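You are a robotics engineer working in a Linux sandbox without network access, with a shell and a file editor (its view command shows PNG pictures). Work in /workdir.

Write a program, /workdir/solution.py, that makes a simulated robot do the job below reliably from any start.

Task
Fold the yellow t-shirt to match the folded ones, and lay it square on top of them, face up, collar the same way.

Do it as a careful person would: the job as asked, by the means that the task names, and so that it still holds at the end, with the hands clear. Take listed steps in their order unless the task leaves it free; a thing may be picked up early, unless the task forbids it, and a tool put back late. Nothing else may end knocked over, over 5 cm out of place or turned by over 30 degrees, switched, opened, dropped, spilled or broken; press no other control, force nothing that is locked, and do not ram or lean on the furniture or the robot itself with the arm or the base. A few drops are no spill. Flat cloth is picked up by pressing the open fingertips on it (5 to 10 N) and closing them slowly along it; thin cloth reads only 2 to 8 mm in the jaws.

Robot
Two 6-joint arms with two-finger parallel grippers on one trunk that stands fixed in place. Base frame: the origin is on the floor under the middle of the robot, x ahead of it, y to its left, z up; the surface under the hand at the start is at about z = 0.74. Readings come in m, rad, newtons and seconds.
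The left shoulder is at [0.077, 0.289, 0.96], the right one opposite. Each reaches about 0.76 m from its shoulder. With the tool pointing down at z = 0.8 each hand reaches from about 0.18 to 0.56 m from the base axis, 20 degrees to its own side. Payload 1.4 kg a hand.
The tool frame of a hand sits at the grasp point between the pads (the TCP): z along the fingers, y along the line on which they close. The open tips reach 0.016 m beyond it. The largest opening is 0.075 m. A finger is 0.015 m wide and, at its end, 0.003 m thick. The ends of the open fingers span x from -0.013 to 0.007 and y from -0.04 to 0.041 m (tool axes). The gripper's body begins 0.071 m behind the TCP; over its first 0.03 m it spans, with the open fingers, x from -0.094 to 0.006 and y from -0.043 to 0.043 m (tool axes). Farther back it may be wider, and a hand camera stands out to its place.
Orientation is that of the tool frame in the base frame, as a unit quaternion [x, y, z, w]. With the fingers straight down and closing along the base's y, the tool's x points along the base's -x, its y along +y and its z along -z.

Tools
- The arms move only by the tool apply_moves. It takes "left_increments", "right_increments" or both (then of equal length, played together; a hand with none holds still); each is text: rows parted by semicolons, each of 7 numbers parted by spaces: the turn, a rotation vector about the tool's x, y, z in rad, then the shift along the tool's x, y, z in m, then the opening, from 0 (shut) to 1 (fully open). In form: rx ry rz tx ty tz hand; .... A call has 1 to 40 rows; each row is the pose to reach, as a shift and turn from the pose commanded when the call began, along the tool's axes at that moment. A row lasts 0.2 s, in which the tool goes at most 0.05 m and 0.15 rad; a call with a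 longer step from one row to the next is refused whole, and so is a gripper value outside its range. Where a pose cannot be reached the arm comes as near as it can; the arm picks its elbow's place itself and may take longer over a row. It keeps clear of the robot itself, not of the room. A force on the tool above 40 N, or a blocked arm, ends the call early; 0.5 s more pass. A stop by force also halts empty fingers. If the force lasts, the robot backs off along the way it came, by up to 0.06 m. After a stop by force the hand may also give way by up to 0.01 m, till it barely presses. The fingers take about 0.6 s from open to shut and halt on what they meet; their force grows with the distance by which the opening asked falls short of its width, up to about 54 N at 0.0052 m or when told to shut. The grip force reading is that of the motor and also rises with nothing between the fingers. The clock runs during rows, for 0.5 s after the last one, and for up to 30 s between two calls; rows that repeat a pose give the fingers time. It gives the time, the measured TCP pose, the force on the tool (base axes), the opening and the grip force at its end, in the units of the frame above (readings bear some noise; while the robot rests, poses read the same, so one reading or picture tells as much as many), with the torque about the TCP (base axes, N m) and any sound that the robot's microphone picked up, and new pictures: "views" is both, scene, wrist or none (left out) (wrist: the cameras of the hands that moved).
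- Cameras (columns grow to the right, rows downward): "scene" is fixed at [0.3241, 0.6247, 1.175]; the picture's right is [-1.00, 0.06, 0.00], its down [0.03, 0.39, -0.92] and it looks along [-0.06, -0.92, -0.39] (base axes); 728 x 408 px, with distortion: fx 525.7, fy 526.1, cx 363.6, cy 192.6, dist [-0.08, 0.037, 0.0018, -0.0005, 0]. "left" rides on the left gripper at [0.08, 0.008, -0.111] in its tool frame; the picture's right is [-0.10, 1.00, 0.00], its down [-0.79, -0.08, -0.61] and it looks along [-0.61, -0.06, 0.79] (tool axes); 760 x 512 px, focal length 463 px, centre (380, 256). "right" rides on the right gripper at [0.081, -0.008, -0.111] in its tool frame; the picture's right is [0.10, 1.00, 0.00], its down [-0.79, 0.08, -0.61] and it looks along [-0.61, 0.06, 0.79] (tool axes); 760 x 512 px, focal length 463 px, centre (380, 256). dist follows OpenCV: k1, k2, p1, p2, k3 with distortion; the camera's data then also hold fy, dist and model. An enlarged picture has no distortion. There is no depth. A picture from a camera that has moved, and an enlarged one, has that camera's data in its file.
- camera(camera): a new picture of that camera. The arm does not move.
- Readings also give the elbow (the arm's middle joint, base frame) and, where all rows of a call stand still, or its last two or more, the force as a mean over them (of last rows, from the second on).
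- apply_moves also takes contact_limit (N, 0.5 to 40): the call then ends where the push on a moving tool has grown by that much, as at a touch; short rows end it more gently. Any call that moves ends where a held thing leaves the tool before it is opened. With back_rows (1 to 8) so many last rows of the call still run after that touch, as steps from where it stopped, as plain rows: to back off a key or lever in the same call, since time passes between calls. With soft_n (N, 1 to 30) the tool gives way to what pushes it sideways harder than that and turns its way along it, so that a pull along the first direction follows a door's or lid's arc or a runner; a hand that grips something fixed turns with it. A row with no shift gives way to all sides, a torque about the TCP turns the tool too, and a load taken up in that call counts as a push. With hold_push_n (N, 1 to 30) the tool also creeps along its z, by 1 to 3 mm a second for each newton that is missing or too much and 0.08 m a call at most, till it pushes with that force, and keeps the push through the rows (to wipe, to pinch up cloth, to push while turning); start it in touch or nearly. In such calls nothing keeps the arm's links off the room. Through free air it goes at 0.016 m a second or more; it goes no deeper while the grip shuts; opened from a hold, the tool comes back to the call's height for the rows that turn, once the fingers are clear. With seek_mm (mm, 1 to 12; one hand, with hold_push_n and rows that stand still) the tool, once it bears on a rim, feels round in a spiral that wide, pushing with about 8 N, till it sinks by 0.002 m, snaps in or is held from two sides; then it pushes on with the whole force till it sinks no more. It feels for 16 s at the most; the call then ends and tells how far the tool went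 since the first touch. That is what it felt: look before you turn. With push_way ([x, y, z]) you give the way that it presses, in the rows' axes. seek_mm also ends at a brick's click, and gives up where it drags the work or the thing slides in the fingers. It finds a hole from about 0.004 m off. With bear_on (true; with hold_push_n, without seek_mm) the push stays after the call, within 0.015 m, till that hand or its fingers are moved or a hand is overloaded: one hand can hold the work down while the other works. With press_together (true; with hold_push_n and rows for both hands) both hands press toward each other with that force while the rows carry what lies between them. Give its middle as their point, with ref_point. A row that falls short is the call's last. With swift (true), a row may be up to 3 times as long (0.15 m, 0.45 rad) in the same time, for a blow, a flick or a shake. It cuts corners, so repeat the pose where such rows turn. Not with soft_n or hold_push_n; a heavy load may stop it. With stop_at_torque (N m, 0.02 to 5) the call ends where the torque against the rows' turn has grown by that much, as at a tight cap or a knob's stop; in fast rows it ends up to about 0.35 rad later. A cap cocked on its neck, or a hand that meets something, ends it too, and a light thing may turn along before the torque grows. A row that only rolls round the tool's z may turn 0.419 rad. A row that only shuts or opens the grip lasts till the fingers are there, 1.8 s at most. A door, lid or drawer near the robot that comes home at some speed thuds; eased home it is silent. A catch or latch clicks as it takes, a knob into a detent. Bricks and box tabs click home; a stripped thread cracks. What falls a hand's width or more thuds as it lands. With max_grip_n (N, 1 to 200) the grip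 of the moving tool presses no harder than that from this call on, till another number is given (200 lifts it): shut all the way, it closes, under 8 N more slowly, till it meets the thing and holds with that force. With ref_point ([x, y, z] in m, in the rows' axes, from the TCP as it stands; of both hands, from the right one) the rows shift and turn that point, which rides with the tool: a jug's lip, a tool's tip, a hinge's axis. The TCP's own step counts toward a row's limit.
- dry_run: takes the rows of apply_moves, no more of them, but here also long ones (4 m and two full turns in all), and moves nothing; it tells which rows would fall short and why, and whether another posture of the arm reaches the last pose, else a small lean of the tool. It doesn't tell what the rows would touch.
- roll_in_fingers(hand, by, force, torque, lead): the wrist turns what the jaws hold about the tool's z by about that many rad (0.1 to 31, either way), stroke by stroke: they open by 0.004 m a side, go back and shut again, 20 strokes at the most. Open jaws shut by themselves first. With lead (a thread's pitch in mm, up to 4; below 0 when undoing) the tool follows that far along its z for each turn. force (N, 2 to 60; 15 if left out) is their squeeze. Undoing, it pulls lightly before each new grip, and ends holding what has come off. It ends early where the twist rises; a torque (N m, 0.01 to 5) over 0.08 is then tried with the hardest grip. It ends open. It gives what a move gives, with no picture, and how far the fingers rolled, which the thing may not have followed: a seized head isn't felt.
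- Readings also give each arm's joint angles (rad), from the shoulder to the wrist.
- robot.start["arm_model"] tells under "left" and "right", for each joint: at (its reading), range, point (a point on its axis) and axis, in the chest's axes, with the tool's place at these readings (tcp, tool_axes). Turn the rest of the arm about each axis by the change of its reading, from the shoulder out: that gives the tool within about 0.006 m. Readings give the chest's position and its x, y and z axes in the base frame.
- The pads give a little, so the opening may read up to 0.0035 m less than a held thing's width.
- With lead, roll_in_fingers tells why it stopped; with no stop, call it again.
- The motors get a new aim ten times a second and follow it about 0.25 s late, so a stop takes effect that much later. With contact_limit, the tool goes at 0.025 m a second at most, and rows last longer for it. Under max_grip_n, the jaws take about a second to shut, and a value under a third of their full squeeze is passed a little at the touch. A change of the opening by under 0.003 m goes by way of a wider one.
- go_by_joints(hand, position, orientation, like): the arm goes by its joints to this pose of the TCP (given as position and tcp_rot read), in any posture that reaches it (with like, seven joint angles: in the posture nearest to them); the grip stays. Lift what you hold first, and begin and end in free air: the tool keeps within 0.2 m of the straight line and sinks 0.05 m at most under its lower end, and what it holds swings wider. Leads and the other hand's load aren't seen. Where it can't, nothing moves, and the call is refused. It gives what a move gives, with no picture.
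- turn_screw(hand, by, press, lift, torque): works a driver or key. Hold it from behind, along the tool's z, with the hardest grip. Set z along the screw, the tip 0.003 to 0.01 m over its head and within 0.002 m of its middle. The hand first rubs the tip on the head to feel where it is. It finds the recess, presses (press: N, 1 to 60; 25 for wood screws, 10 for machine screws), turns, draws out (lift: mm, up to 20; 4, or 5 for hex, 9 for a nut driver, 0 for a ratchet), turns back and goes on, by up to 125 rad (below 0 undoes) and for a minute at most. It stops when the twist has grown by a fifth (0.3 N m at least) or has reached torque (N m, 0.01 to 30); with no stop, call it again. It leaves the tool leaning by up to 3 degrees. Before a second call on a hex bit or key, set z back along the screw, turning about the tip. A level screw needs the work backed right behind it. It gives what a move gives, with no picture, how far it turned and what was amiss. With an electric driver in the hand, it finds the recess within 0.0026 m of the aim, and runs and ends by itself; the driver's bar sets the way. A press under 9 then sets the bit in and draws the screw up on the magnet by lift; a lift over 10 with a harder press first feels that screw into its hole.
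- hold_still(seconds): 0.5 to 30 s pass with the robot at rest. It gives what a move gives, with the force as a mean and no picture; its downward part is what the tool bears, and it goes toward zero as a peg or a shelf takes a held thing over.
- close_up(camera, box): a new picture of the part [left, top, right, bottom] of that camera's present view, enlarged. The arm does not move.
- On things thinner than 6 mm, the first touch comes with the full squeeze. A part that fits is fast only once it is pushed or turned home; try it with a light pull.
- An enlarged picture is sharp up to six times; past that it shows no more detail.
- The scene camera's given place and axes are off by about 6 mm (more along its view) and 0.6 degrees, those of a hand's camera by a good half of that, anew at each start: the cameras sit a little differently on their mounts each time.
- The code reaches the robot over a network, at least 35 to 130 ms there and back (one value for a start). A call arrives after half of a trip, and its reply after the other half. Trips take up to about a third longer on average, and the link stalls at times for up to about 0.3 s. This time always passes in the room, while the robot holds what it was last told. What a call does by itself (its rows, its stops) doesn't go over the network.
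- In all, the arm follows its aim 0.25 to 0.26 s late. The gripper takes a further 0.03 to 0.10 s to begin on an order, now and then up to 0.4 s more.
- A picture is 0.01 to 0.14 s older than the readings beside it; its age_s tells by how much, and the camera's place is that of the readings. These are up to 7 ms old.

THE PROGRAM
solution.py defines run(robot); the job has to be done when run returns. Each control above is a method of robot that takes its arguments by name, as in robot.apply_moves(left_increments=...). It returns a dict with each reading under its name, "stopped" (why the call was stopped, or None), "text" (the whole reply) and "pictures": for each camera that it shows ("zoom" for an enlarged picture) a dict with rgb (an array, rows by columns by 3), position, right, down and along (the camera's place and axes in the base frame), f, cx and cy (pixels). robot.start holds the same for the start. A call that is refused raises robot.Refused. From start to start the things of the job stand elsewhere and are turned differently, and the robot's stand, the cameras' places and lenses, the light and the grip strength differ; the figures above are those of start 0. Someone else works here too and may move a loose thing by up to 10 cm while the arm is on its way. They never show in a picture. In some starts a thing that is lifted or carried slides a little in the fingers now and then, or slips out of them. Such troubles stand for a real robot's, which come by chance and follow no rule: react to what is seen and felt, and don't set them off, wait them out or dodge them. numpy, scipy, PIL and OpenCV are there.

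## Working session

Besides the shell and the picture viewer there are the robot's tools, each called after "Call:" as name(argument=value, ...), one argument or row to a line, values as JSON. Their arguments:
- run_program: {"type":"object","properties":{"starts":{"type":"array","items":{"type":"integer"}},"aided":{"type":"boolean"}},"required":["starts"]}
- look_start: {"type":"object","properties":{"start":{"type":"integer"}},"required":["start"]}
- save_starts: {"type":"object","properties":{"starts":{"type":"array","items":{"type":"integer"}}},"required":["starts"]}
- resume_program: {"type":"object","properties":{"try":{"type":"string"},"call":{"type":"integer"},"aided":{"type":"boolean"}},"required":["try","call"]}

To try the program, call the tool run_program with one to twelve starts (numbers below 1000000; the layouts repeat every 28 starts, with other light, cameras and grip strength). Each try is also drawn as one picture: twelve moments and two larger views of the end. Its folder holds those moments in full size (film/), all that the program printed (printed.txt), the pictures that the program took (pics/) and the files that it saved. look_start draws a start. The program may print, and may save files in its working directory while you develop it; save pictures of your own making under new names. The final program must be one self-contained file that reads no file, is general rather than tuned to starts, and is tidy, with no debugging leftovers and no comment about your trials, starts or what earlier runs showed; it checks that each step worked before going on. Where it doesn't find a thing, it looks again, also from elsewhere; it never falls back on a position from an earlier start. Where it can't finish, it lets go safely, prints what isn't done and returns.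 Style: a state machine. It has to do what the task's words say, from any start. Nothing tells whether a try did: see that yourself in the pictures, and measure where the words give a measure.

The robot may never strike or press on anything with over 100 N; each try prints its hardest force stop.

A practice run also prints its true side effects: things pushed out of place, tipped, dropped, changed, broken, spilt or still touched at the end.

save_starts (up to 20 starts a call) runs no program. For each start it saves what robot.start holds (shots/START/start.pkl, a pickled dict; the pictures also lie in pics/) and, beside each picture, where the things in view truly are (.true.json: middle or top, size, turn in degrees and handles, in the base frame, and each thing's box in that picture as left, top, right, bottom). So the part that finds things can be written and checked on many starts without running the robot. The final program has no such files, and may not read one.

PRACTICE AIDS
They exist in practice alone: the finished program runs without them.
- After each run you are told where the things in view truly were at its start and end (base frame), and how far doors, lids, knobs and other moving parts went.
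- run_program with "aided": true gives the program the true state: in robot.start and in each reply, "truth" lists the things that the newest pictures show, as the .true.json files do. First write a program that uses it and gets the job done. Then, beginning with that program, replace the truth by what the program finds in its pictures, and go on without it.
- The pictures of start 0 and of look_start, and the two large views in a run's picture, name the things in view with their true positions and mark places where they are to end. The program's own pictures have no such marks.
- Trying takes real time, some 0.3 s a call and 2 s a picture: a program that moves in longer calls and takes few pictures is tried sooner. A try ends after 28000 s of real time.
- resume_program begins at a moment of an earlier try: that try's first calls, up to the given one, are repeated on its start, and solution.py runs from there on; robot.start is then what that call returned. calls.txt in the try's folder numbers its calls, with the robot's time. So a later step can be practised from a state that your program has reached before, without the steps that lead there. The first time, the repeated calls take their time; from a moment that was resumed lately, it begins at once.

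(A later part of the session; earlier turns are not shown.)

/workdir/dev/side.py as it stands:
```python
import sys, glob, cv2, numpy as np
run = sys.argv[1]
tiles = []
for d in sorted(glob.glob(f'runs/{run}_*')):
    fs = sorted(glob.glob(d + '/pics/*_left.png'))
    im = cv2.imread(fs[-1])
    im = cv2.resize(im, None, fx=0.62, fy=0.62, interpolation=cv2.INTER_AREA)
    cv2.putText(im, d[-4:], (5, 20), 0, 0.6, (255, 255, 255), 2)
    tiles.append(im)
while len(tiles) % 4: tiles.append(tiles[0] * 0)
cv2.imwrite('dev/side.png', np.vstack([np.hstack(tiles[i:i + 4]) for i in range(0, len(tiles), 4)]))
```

View /workdir/dev/side.png

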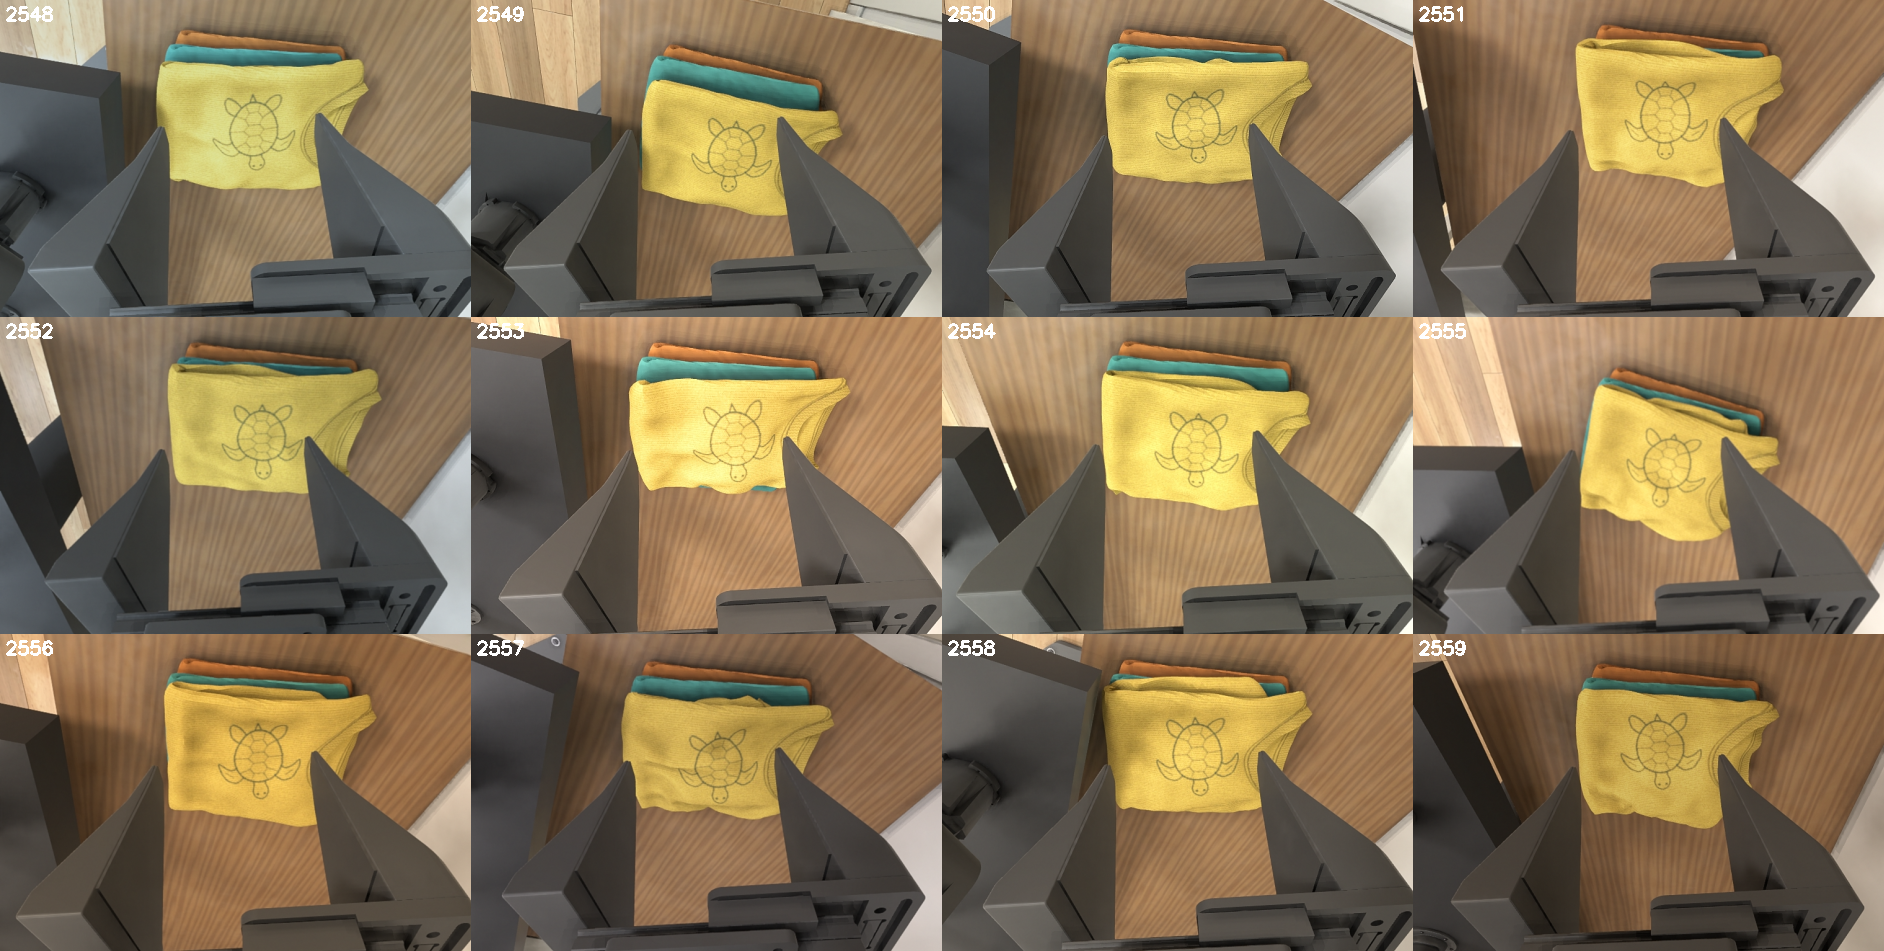

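View /workdir/runs/028_start2555/film.png

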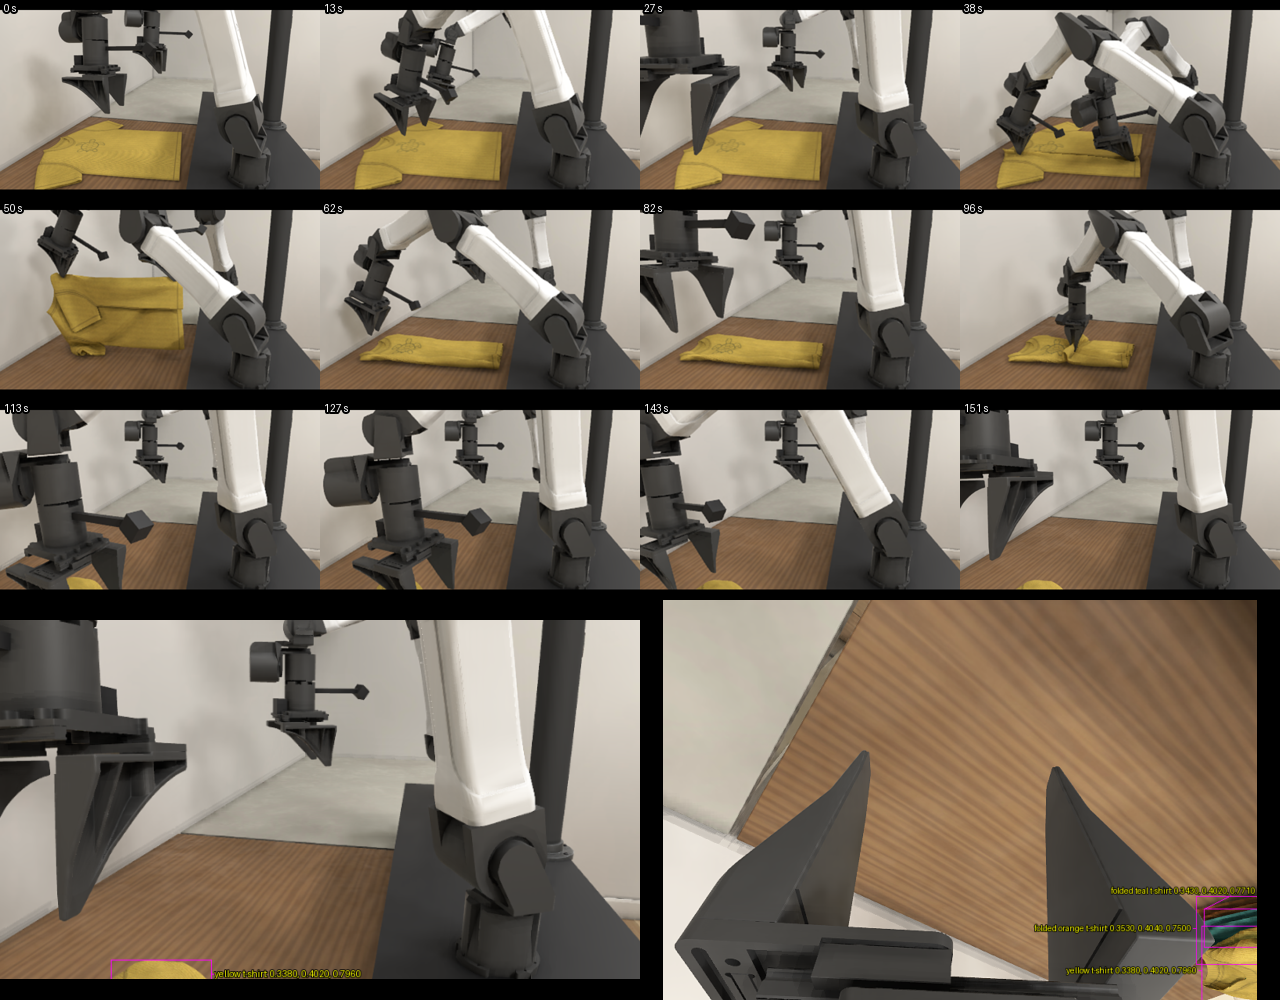

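Call:
run_program(
  starts=[2560,2561,2562,2563,2564,2565,2566,2567,2568,2569,2570,2571],
)

```text
start 2560: the program ran to its end; ended at 160 s after 122 calls; force stops 0; side effects: none; picture: runs/029_start2560/film.png
truly, at the start (base frame, m): yellow t-shirt middle [0.418, -0.024, 0.742]; folded teal t-shirt middle [0.397, 0.341, 0.771], turned -77.0 degrees; folded orange t-shirt middle [0.407, 0.353, 0.75], turned -79.0 degrees
truly, at the end (base frame, m): yellow t-shirt middle [0.395, 0.339, 0.796]; folded teal t-shirt middle [0.397, 0.341, 0.771], turned -77.0 degrees; folded orange t-shirt middle [0.407, 0.353, 0.75], turned -79.0 degrees
Done: the shirt lies folded on the stack.

start 2561: the program ran to its end; ended at 153 s after 122 calls; force stops 0; side effects: none; picture: runs/029_start2561/film.png
truly, at the start (base frame, m): yellow t-shirt middle [0.495, -0.024, 0.742]; folded teal t-shirt middle [0.456, 0.348, 0.771], turned -93.0 degrees; folded orange t-shirt middle [0.466, 0.348, 0.75], turned -96.0 degrees
truly, at the end (base frame, m): yellow t-shirt middle [0.454, 0.351, 0.796]; folded teal t-shirt middle [0.456, 0.348, 0.771], turned -93.0 degrees; folded orange t-shirt middle [0.466, 0.348, 0.75], turned -96.0 degrees; door lever middle [0.772, 0.712, 1.021], turned to -0.0 degrees (shut 0.0, open 40.0)
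truly, parts that move: door lever turns from 0 (shut) to 40 (open) degrees: -0 at the start, -0 to -0 on the way, -0 at the end
Done: the shirt lies folded on the stack.

start 2562: the program ran to its end; ended at 151 s after 120 calls; force stops 0; side effects: none; picture: runs/029_start2562/film.png
truly, at the start (base frame, m): yellow t-shirt middle [0.476, -0.121, 0.742]; folded teal t-shirt middle [0.349, 0.253, 0.771], turned -83.0 degrees; folded orange t-shirt middle [0.36, 0.262, 0.75], turned -86.0 degrees
truly, at the end (base frame, m): yellow t-shirt middle [0.342, 0.258, 0.797]; folded teal t-shirt middle [0.349, 0.253, 0.771], turned -83.0 degrees; folded orange t-shirt middle [0.36, 0.262, 0.75], turned -86.0 degrees
Done: the shirt lies folded on the stack.

start 2563: the program ran to its end; ended at 158 s after 120 calls; force stops 0; side effects: none; picture: runs/029_start2563/film.png
truly, at the start (base frame, m): yellow t-shirt middle [0.41, 0.037, 0.742]; folded teal t-shirt middle [0.33, 0.395, 0.771], turned -67.0 degrees; folded orange t-shirt middle [0.338, 0.402, 0.75], turned -70.0 degrees
truly, at the end (base frame, m): yellow t-shirt middle [0.341, 0.399, 0.797]; folded teal t-shirt middle [0.33, 0.395, 0.771], turned -67.0 degrees; folded orange t-shirt middle [0.338, 0.402, 0.75], turned -70.0 degrees
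Done: the shirt lies folded on the stack.

start 2564: the program ran to its end; ended at 154 s after 120 calls; force stops 0; side effects: none; picture: runs/029_start2564/film.png
truly, at the start (base frame, m): yellow t-shirt middle [0.446, 0.035, 0.742]; folded teal t-shirt middle [0.284, 0.432, 0.771], turned -88.0 degrees; folded orange t-shirt middle [0.294, 0.437, 0.75], turned -90.0 degrees
truly, at the end (base frame, m): yellow t-shirt middle [0.28, 0.425, 0.796]; folded teal t-shirt middle [0.284, 0.432, 0.771], turned -88.0 degrees; folded orange t-shirt middle [0.294, 0.437, 0.75], turned -90.0 degrees
Done: the shirt lies folded on the stack.

start 2565: the program ran to its end; ended at 149 s after 118 calls; force stops 0; side effects: none; picture: runs/029_start2565/film.png
truly, at the start (base frame, m): yellow t-shirt middle [0.433, 0.01, 0.742]; folded teal t-shirt middle [0.457, 0.415, 0.771], turned -98.0 degrees; folded orange t-shirt middle [0.466, 0.411, 0.75], turned -101.0 degrees
truly, at the end (base frame, m): yellow t-shirt middle [0.454, 0.404, 0.795]; folded teal t-shirt middle [0.457, 0.415, 0.771], turned -98.0 degrees; folded orange t-shirt middle [0.466, 0.411, 0.75], turned -101.0 degrees
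Done: the shirt lies folded on the stack.

start 2566: the program ran to its end; ended at 153 s after 126 calls; force stops 0; side effects: none; picture: runs/029_start2566/film.png
truly, at the start (base frame, m): yellow t-shirt middle [0.471, -0.031, 0.742]; folded teal t-shirt middle [0.385, 0.335, 0.771], turned -74.0 degrees; folded orange t-shirt middle [0.395, 0.347, 0.75], turned -77.0 degrees
truly, at the end (base frame, m): yellow t-shirt middle [0.382, 0.342, 0.797]; folded teal t-shirt middle [0.385, 0.335, 0.771], turned -74.0 degrees; folded orange t-shirt middle [0.395, 0.347, 0.75], turned -77.0 degrees
Done: the shirt lies folded on the stack.

start 2567: the program ran to its end; ended at 155 s after 118 calls; force stops 0; side effects: none; picture: runs/029_start2567/film.png
truly, at the start (base frame, m): yellow t-shirt middle [0.482, -0.042, 0.742]; folded teal t-shirt middle [0.419, 0.357, 0.771], turned -80.0 degrees; folded orange t-shirt middle [0.43, 0.369, 0.75], turned -83.0 degrees
truly, at the end (base frame, m): yellow t-shirt middle [0.423, 0.36, 0.797]; folded teal t-shirt middle [0.419, 0.357, 0.771], turned -80.0 degrees; folded orange t-shirt middle [0.43, 0.369, 0.75], turned -83.0 degrees
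Done: the shirt lies folded on the stack.

start 2568: the program ran to its end; ended at 147 s after 116 calls; force stops 0; side effects: none; picture: runs/029_start2568/film.png
truly, at the start (base frame, m): yellow t-shirt middle [0.44, -0.018, 0.742]; folded teal t-shirt middle [0.425, 0.396, 0.771], turned -69.0 degrees; folded orange t-shirt middle [0.433, 0.405, 0.75], turned -72.0 degrees
truly, at the end (base frame, m): yellow t-shirt middle [0.42, 0.394, 0.796]; folded teal t-shirt middle [0.425, 0.397, 0.771], turned -69.0 degrees; folded orange t-shirt middle [0.433, 0.405, 0.75], turned -72.0 degrees
truly, parts that move: door lever turns from 0 (shut) to 40 (open) degrees: -0 at the start, -0 to -0 on the way, -0 at the end
Done: the shirt lies folded on the stack.

start 2569: the program ran to its end; ended at 151 s after 122 calls; force stops 0; side effects: none; picture: runs/029_start2569/film.png
truly, at the start (base frame, m): yellow t-shirt middle [0.419, -0.007, 0.742]; folded teal t-shirt middle [0.35, 0.392, 0.771], turned -77.0 degrees; folded orange t-shirt middle [0.36, 0.404, 0.75], turned -79.0 degrees
truly, at the end (base frame, m): yellow t-shirt middle [0.354, 0.393, 0.795]; folded teal t-shirt middle [0.35, 0.392, 0.771], turned -77.0 degrees; folded orange t-shirt middle [0.36, 0.404, 0.75], turned -79.0 degrees
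Done: the shirt lies folded on the stack.

start 2570: the program ran to its end; ended at 153 s after 124 calls; force stops 0; side effects: none; picture: runs/029_start2570/film.png
truly, at the start (base frame, m): yellow t-shirt middle [0.419, -0.009, 0.742]; folded teal t-shirt middle [0.34, 0.403, 0.771], turned -74.0 degrees; folded orange t-shirt middle [0.349, 0.415, 0.75], turned -77.0 degrees
truly, at the end (base frame, m): yellow t-shirt middle [0.34, 0.403, 0.798]; folded teal t-shirt middle [0.34, 0.403, 0.771], turned -74.0 degrees; folded orange t-shirt middle [0.349, 0.415, 0.75], turned -77.0 degrees
Done: the shirt lies folded on the stack.

start 2571: the program ran to its end; ended at 150 s after 120 calls; force stops 0; side effects: none; picture: runs/029_start2571/film.png
truly, at the start (base frame, m): yellow t-shirt middle [0.449, 0.026, 0.742]; folded teal t-shirt middle [0.298, 0.372, 0.771], turned -88.0 degrees; folded orange t-shirt middle [0.308, 0.377, 0.75], turned -91.0 degrees
truly, at the end (base frame, m): yellow t-shirt middle [0.287, 0.365, 0.796]; folded teal t-shirt middle [0.298, 0.372, 0.771], turned -88.0 degrees; folded orange t-shirt middle [0.308, 0.377, 0.75], turned -91.0 degrees
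Done: the shirt lies folded on the stack.
```

```bash
cd /workdir; python dev/side.py 029
```

```text
(no output)
```

View /workdir/dev/side.png

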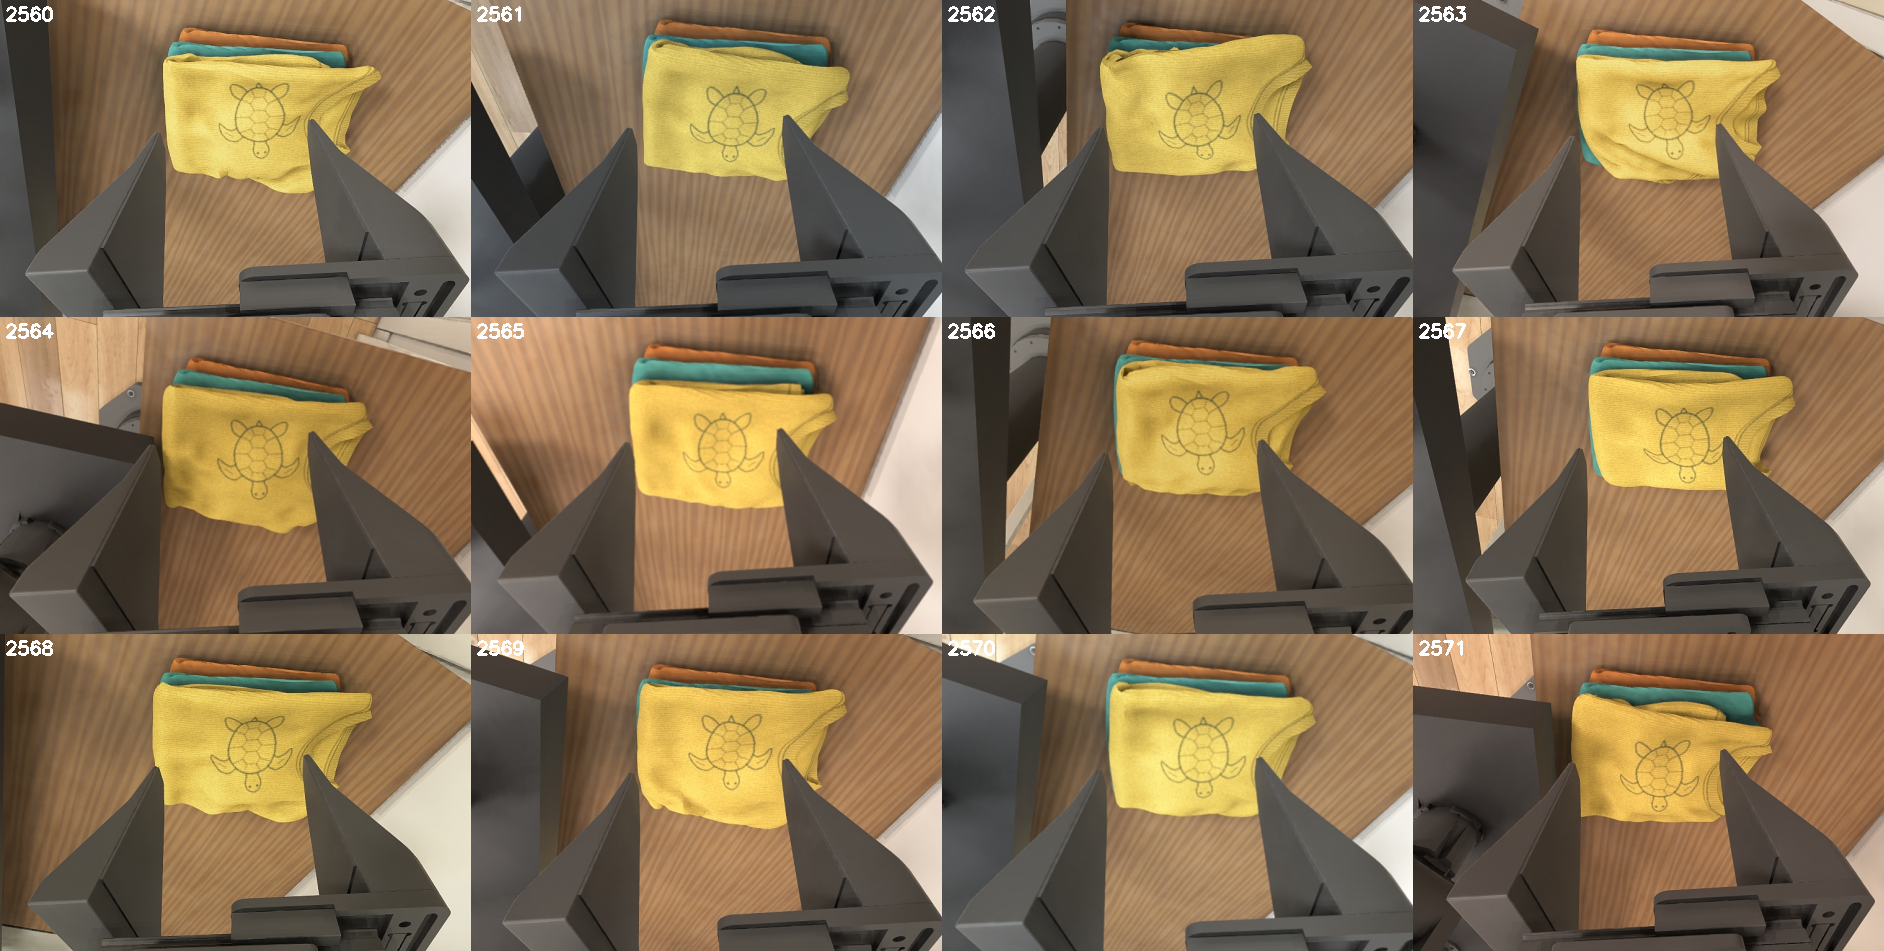

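```bash
cd /workdir && python - <<'EOF'
import glob,cv2,numpy as np
fs=sorted(glob.glob('runs/029_start2563/pics/*_left.png'))
cv2.imwrite('dev/p2563.png',np.vstack([np.hstack([cv2.imread(f) for f in p]) for p in ((fs[-7],fs[-6]),(fs[-3],fs[-2]))]))
EOF
```

```text
(no output)
```

View /workdir/dev/p2563.png

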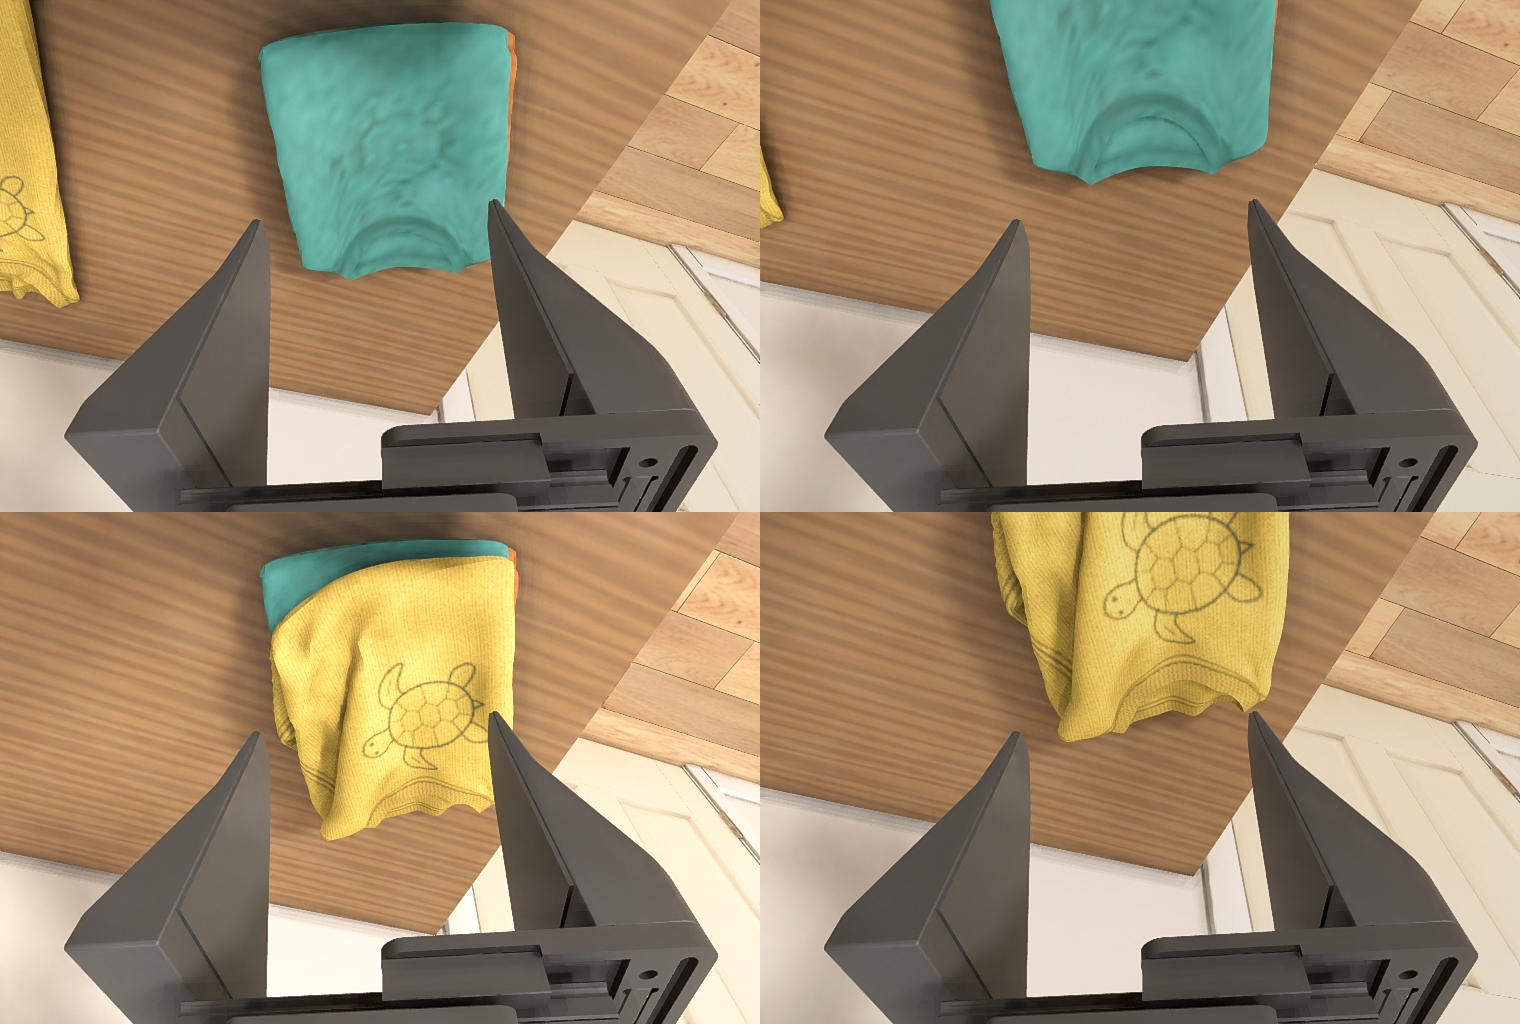

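Call:
run_program(
  starts=[2572,2573,2574,2575,2576,2579,2583,2585,2590,2591,2596,2597],
)

```text
start 2572: the program ran to its end; ended at 158 s after 124 calls; force stops 0; side effects: none; picture: runs/030_start2572/film.png
truly, at the start (base frame, m): yellow t-shirt middle [0.488, -0.08, 0.742]; folded teal t-shirt middle [0.478, 0.343, 0.771], turned -89.0 degrees; folded orange t-shirt middle [0.488, 0.347, 0.75], turned -91.0 degrees
truly, at the end (base frame, m): yellow t-shirt middle [0.469, 0.342, 0.796]; folded teal t-shirt middle [0.478, 0.343, 0.771], turned -89.0 degrees; folded orange t-shirt middle [0.488, 0.347, 0.75], turned -91.0 degrees; door lever middle [0.772, 0.661, 1.021], turned to -0.0 degrees (shut 0.0, open 40.0)
truly, parts that move: door lever turns from 0 (shut) to 40 (open) degrees: -0 at the start, -0 to -0 on the way, -0 at the end
Done: the shirt lies folded on the stack.

start 2573: the program ran to its end; ended at 159 s after 116 calls; force stops 0; side effects: none; picture: runs/030_start2573/film.png
truly, at the start (base frame, m): yellow t-shirt middle [0.489, -0.112, 0.742]; folded teal t-shirt middle [0.387, 0.331, 0.771], turned -92.0 degrees; folded orange t-shirt middle [0.397, 0.332, 0.75], turned -95.0 degrees
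truly, at the end (base frame, m): yellow t-shirt middle [0.377, 0.335, 0.794]; folded teal t-shirt middle [0.387, 0.331, 0.771], turned -92.0 degrees; folded orange t-shirt middle [0.397, 0.332, 0.75], turned -95.0 degrees
Done: the shirt lies folded on the stack.

start 2574: the program ran to its end; ended at 163 s after 124 calls; force stops 0; side effects: none; picture: runs/030_start2574/film.png
truly, at the start (base frame, m): yellow t-shirt middle [0.411, -0.008, 0.742]; folded teal t-shirt middle [0.335, 0.412, 0.771], turned -97.0 degrees; folded orange t-shirt middle [0.345, 0.408, 0.75], turned -99.0 degrees
truly, at the end (base frame, m): yellow t-shirt middle [0.34, 0.408, 0.795]; folded teal t-shirt middle [0.335, 0.412, 0.771], turned -97.0 degrees; folded orange t-shirt middle [0.345, 0.408, 0.75], turned -99.0 degrees
Done: the shirt lies folded on the stack.

start 2575: the program ran to its end; ended at 169 s after 120 calls; force stops 0; side effects: none; picture: runs/030_start2575/film.png
truly, at the start (base frame, m): yellow t-shirt middle [0.524, -0.087, 0.742]; folded teal t-shirt middle [0.465, 0.321, 0.771], turned -89.0 degrees; folded orange t-shirt middle [0.475, 0.324, 0.75], turned -92.0 degrees
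truly, at the end (base frame, m): yellow t-shirt middle [0.461, 0.329, 0.797]; folded teal t-shirt middle [0.465, 0.321, 0.771], turned -89.0 degrees; folded orange t-shirt middle [0.475, 0.324, 0.75], turned -92.0 degrees
Done: the shirt lies folded on the stack.

start 2576: the program ran to its end; ended at 161 s after 122 calls; force stops 0; side effects: none; picture: runs/030_start2576/film.png
truly, at the start (base frame, m): yellow t-shirt middle [0.452, -0.015, 0.742]; folded teal t-shirt middle [0.318, 0.391, 0.771], turned -85.0 degrees; folded orange t-shirt middle [0.331, 0.399, 0.75], turned -88.0 degrees
truly, at the end (base frame, m): yellow t-shirt middle [0.317, 0.381, 0.796]; folded teal t-shirt middle [0.319, 0.391, 0.771], turned -85.0 degrees; folded orange t-shirt middle [0.331, 0.399, 0.75], turned -88.0 degrees
Done: the shirt lies folded on the stack.

start 2579: the program ran to its end; ended at 162 s after 120 calls; force stops 0; side effects: none; picture: runs/030_start2579/film.png
truly, at the start (base frame, m): yellow t-shirt middle [0.428, 0.002, 0.742]; folded teal t-shirt middle [0.454, 0.387, 0.771], turned -79.0 degrees; folded orange t-shirt middle [0.464, 0.399, 0.75], turned -81.0 degrees
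truly, at the end (base frame, m): yellow t-shirt middle [0.446, 0.386, 0.796]; folded teal t-shirt middle [0.454, 0.387, 0.771], turned -79.0 degrees; folded orange t-shirt middle [0.464, 0.399, 0.75], turned -81.0 degrees; door lever middle [0.722, 0.762, 1.021], turned to -0.0 degrees (shut 0.0, open 40.0)
truly, parts that move: door lever turns from 0 (shut) to 40 (open) degrees: -0 at the start, -0 to -0 on the way, -0 at the end
Done: the shirt lies folded on the stack.

start 2583: the program ran to its end; ended at 172 s after 128 calls; force stops 0; side effects: none; picture: runs/030_start2583/film.png
truly, at the start (base frame, m): yellow t-shirt middle [0.444, 0.011, 0.742]; folded teal t-shirt middle [0.344, 0.402, 0.771], turned -107.0 degrees; folded orange t-shirt middle [0.353, 0.404, 0.75], turned -110.0 degrees
truly, at the end (base frame, m): yellow t-shirt middle [0.339, 0.394, 0.795]; folded teal t-shirt middle [0.344, 0.402, 0.771], turned -107.0 degrees; folded orange t-shirt middle [0.353, 0.404, 0.75], turned -110.0 degrees
Done: the shirt lies folded on the stack.

start 2585: the program ran to its end; ended at 155 s after 116 calls; force stops 0; side effects: none; picture: runs/030_start2585/film.png
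truly, at the start (base frame, m): yellow t-shirt middle [0.434, 0.008, 0.742]; folded teal t-shirt middle [0.337, 0.401, 0.771], turned -71.0 degrees; folded orange t-shirt middle [0.345, 0.411, 0.75], turned -73.0 degrees
truly, at the end (base frame, m): yellow t-shirt middle [0.323, 0.401, 0.796]; folded teal t-shirt middle [0.337, 0.401, 0.771], turned -71.0 degrees; folded orange t-shirt middle [0.345, 0.411, 0.75], turned -73.0 degrees
Done: the shirt lies folded on the stack.

start 2590: the program ran to its end; ended at 154 s after 116 calls; force stops 0; side effects: none; picture: runs/030_start2590/film.png
truly, at the start (base frame, m): yellow t-shirt middle [0.476, -0.121, 0.742]; folded teal t-shirt middle [0.349, 0.253, 0.771], turned -83.0 degrees; folded orange t-shirt middle [0.36, 0.262, 0.75], turned -86.0 degrees
truly, at the end (base frame, m): yellow t-shirt middle [0.346, 0.255, 0.795]; folded teal t-shirt middle [0.349, 0.253, 0.771], turned -83.0 degrees; folded orange t-shirt middle [0.36, 0.262, 0.75], turned -86.0 degrees
Done: the shirt lies folded on the stack.

start 2591: the program ran to its end; ended at 166 s after 124 calls; force stops 0; side effects: none; picture: runs/030_start2591/film.png
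truly, at the start (base frame, m): yellow t-shirt middle [0.41, 0.037, 0.742]; folded teal t-shirt middle [0.33, 0.395, 0.771], turned -67.0 degrees; folded orange t-shirt middle [0.338, 0.402, 0.75], turned -70.0 degrees
truly, at the end (base frame, m): yellow t-shirt middle [0.329, 0.399, 0.795]; folded teal t-shirt middle [0.33, 0.395, 0.771], turned -67.0 degrees; folded orange t-shirt middle [0.338, 0.402, 0.75], turned -70.0 degrees
Done: the shirt lies folded on the stack.

start 2596: the program ran to its end; ended at 156 s after 116 calls; force stops 0; side effects: none; picture: runs/030_start2596/film.png
truly, at the start (base frame, m): yellow t-shirt middle [0.44, -0.018, 0.742]; folded teal t-shirt middle [0.425, 0.396, 0.771], turned -69.0 degrees; folded orange t-shirt middle [0.433, 0.405, 0.75], turned -72.0 degrees
truly, at the end (base frame, m): yellow t-shirt middle [0.417, 0.39, 0.796]; folded teal t-shirt middle [0.425, 0.396, 0.771], turned -69.0 degrees; folded orange t-shirt middle [0.433, 0.405, 0.75], turned -72.0 degrees
Done: the shirt lies folded on the stack.

start 2597: the program ran to its end; ended at 153 s after 120 calls; force stops 0; side effects: none; picture: runs/030_start2597/film.png
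truly, at the start (base frame, m): yellow t-shirt middle [0.419, -0.007, 0.742]; folded teal t-shirt middle [0.35, 0.392, 0.771], turned -77.0 degrees; folded orange t-shirt middle [0.36, 0.404, 0.75], turned -79.0 degrees
truly, at the end (base frame, m): yellow t-shirt middle [0.348, 0.391, 0.797]; folded teal t-shirt middle [0.35, 0.392, 0.771], turned -77.0 degrees; folded orange t-shirt middle [0.36, 0.404, 0.75], turned -79.0 degrees
Done: the shirt lies folded on the stack.
```

```bash
cd /workdir; cat > dev/top.py <<'EOF'
import sys, glob, cv2, numpy as np
tiles = []
for run in sys.argv[1:]:
  for d in sorted(glob.glob(f'runs/{run}_*')):
    fs = sorted(glob.glob(d + '/pics/*_left.png'))
    im = cv2.imread(fs[-3])[0:380, 190:600]
    if len(sys.argv) > 2: im = cv2.resize(im, None, fx=0.72, fy=0.72, interpolation=cv2.INTER_AREA)
    im = im.copy(); cv2.putText(im, d[-4:], (5, 20), 0, 0.6, (255, 255, 255), 2)
    tiles.append(im)
n = 6 if len(sys.argv) > 2 else 4
while len(tiles) % n: tiles.append(tiles[0] * 0)
cv2.imwrite('dev/top%s.png' % ('2' if len(sys.argv) > 2 else ''), np.vstack([np.hstack(tiles[i:i + n]) for i in range(0, len(tiles), n)]))
EOF
python dev/top.py 030; python dev/top.py 028 029
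```

```text
(no output)
```

View /workdir/dev/top.png

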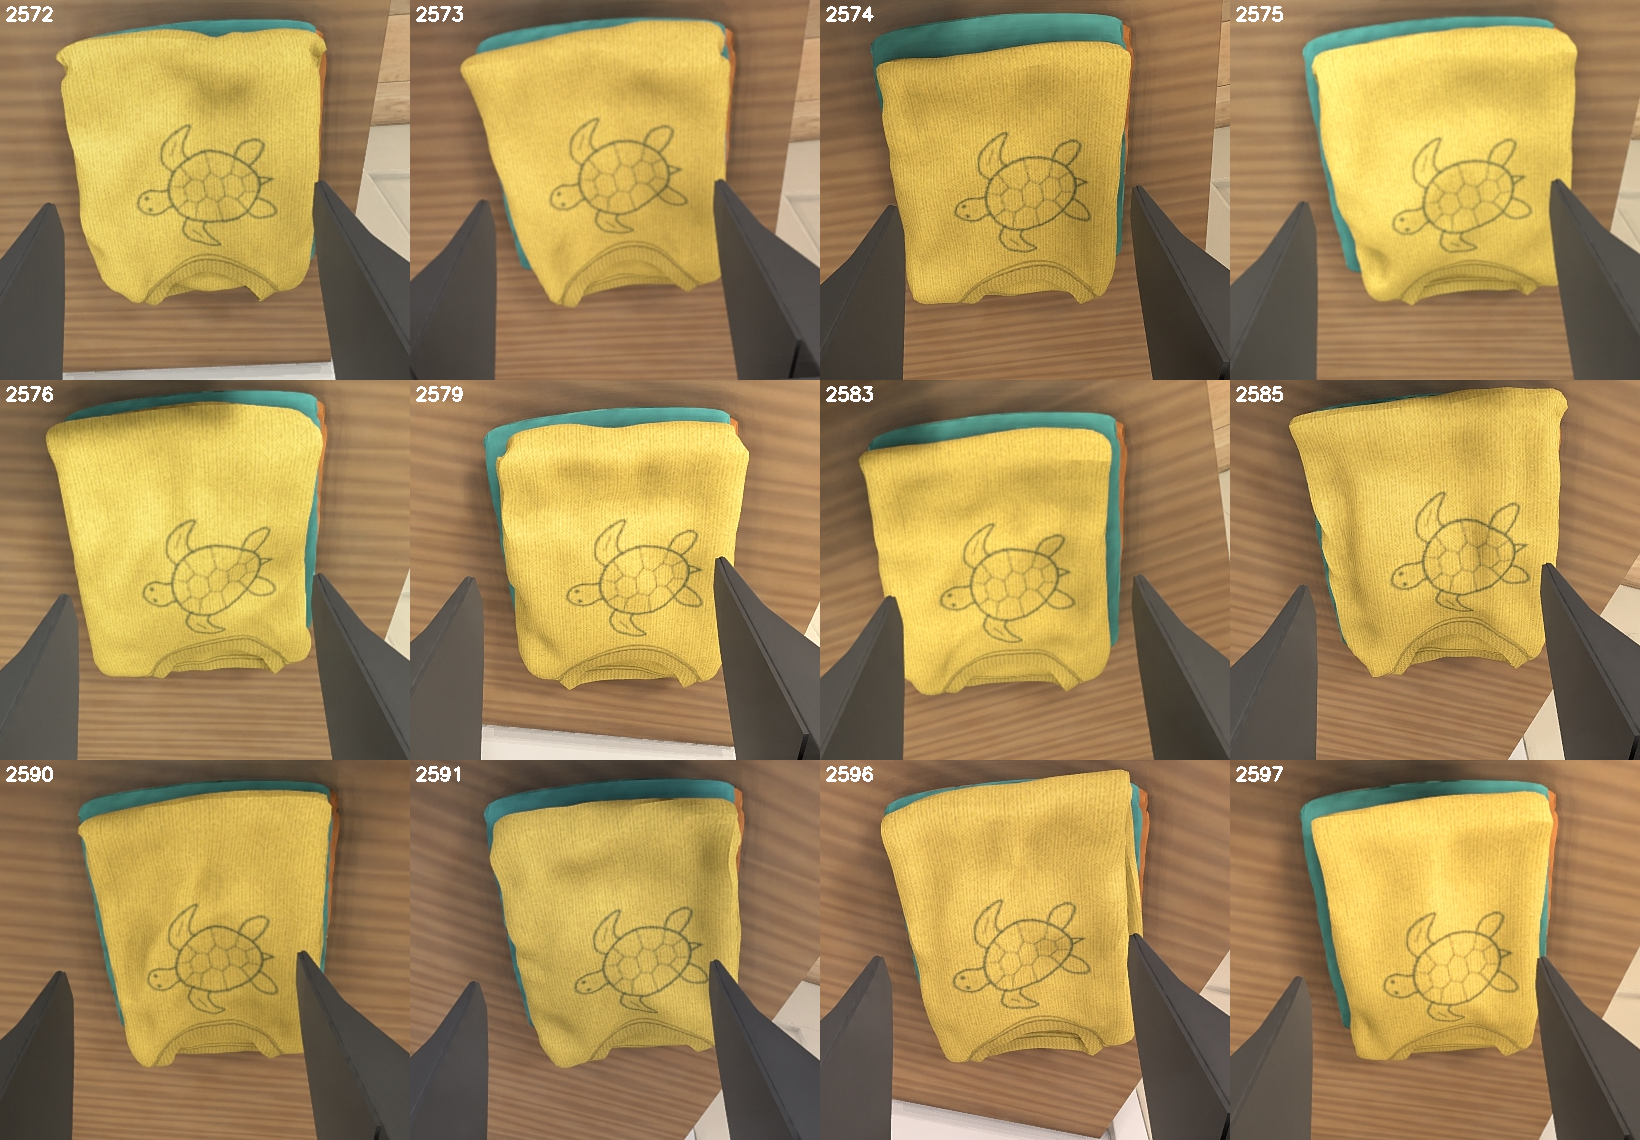

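View /workdir/dev/top2.png

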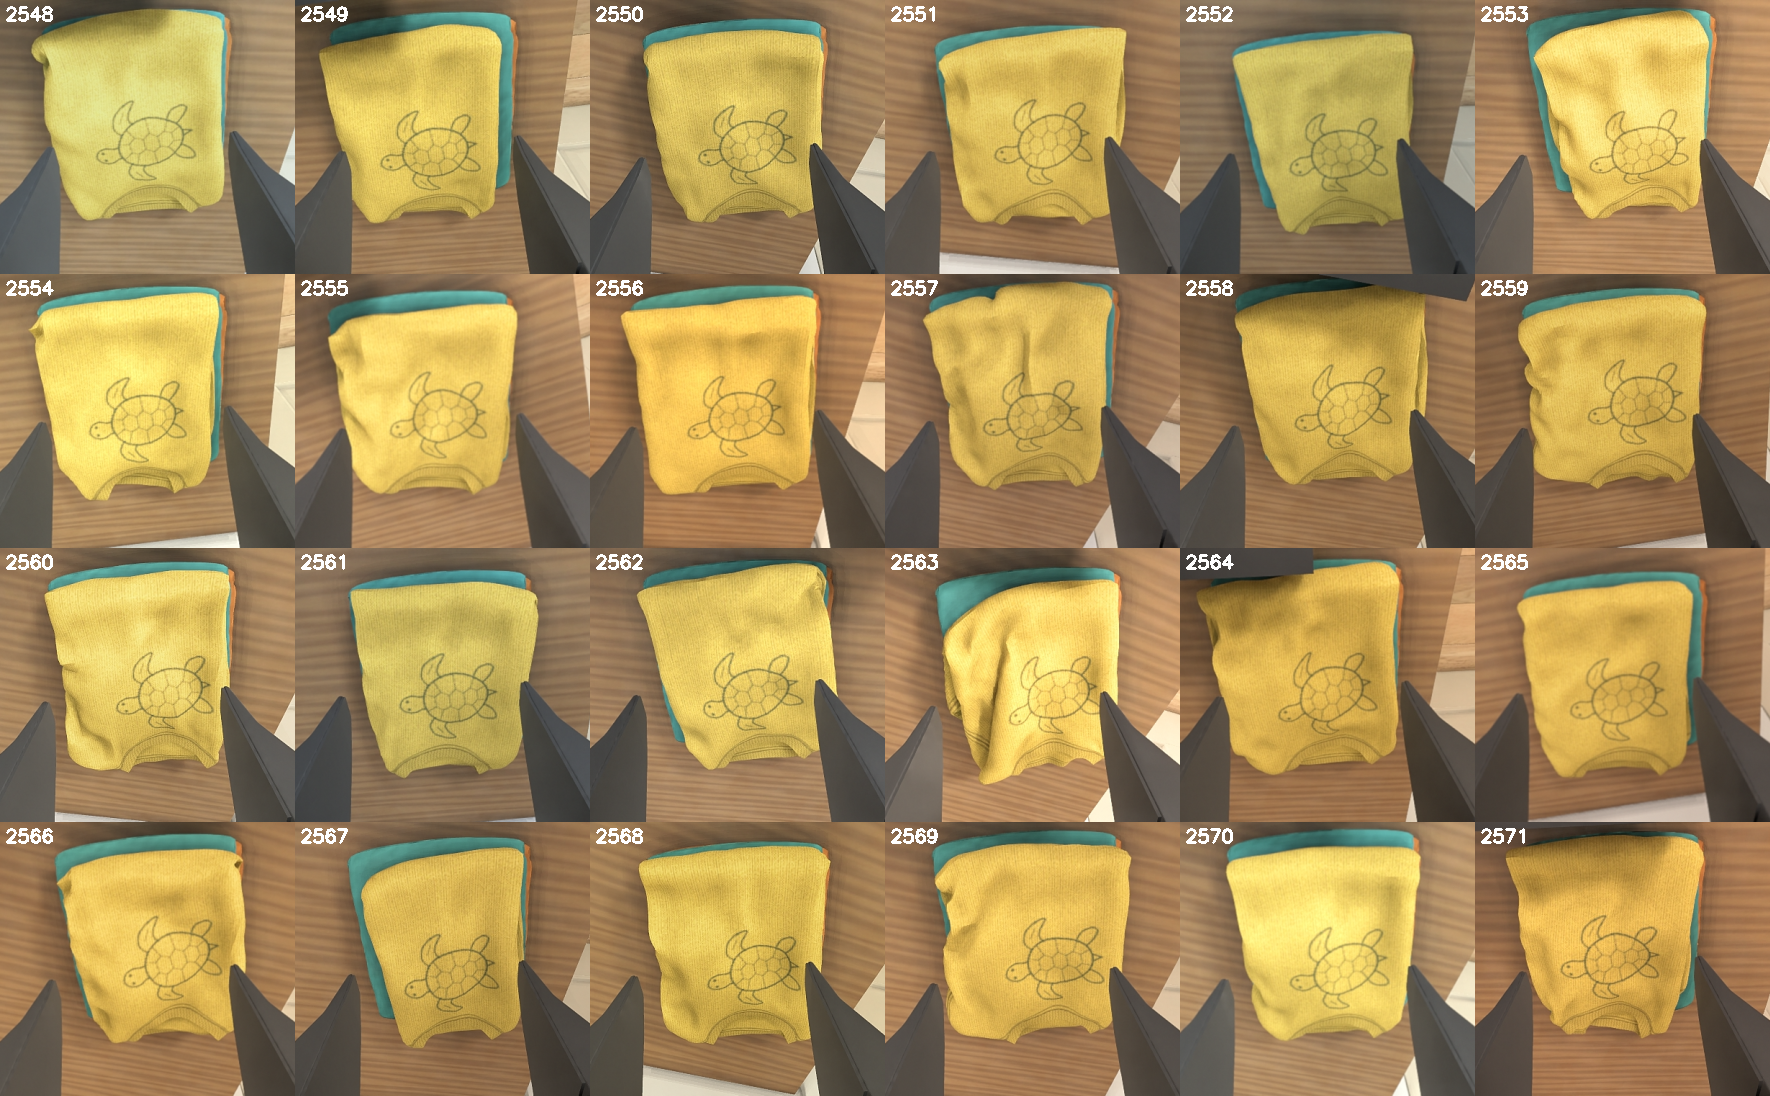

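```bash
cd /workdir && head -c 900 runs/029_start2563/calls.txt; echo; cat runs/029_start2563/pics/055_left.json 2>/dev/null | head -c 600; ls runs/029_start2563/pics | tr '\n' ' '; python - <<'EOF'
import glob,cv2,numpy as np
rows=[]
for d in ('029_start2563','030_start2591','028_start2557'):
    fs=sorted(glob.glob(f'runs/{d}/pics/*_left.png'))
    rows.append(np.hstack([cv2.resize(cv2.imread(f),None,fx=.6,fy=.6,interpolation=cv2.INTER_AREA) for f in fs[-11:-7]]))
cv2.imwrite('dev/strips.png',np.vstack(rows))
EOF
```

```text
1 1.2 s dry_run
2 3.1 s apply_moves
3 3.7 s dry_run
4 7.0 s apply_moves
5 7.5 s dry_run
6 9.7 s apply_moves
7 10.4 s dry_run
8 13.5 s apply_moves
9 14.1 s dry_run
10 17.1 s apply_moves
11 20.6 s dry_run
12 23.2 s apply_moves
13 23.5 s dry_run
14 25.1 s apply_moves
15 25.6 s dry_run
16 29.1 s apply_moves
17 30.2 s dry_run
18 34.8 s apply_moves
19 35.5 s dry_run
20 36.9 s apply_moves
21 37.2 s dry_run
22 38.6 s apply_moves
23 38.7 s dry_run
24 40.5 s apply_moves
25 41.9 s apply_moves
26 43.4 s dry_run
27 47.1 s apply_moves
28 47.5 s dry_run
29 49.7 s apply_moves
30 50.2 s dry_run
31 52.0 s apply_moves
32 52.3 s dry_run
33 53.9 s apply_moves
34 54.2 s dry_run
35 55.8 s apply_moves
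36 56.1 s dry_run
37 57.5 s apply_moves
38 58.8 s dry_run
39 61.4 s apply_moves
40 61.7 s dry_run
41 63.7 s apply_moves
42 64.2 s dry_run
43 67.3 s apply_moves
44 67.8 s dry_run
45 71.4 s apply_moves
46 71.8 s dry
{"position": [0.4604, 0.2877, 1.0626], "right": [0.9716, 0.2289, 0.0599], "down": [0.1362, -0.7478, 0.6497], "along": [0.1935, -0.6231, -0.7578], "f": 462.9, "cx": 380.0, "cy": 256.0, "age_s": 0.093}000_left.json 000_left.png 000_right.json 000_right.png 000_scene.json 000_scene.png 002_left.json 002_left.png 002_right.json 002_right.png 004_left.json 004_left.png 004_right.json 004_right.png 007_left.json 007_left.png 007_right.json 007_right.png 009_left.json 009_left.png 009_right.json 009_right.png 012_left.json 012_left.png 012_right.json 012_right.png 015_left.json 015_left.png 017_left.json 017_left.png 020_left.json 020_left.png 022_left.json 022_left.png 022_right.json 022_right.png 055_left.json 055_left.png 058_left.json 058_left.png 060_left.json 060_left.png 063_left.json 063_left.png 065_left.json 065_left.png 068_left.json 068_left.png 070_left.json 070_left.png 073_left.json 073_left.png 138_left.json 138_left.png 140_left.json 140_left.png 142_left.json 142_left.png 
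```

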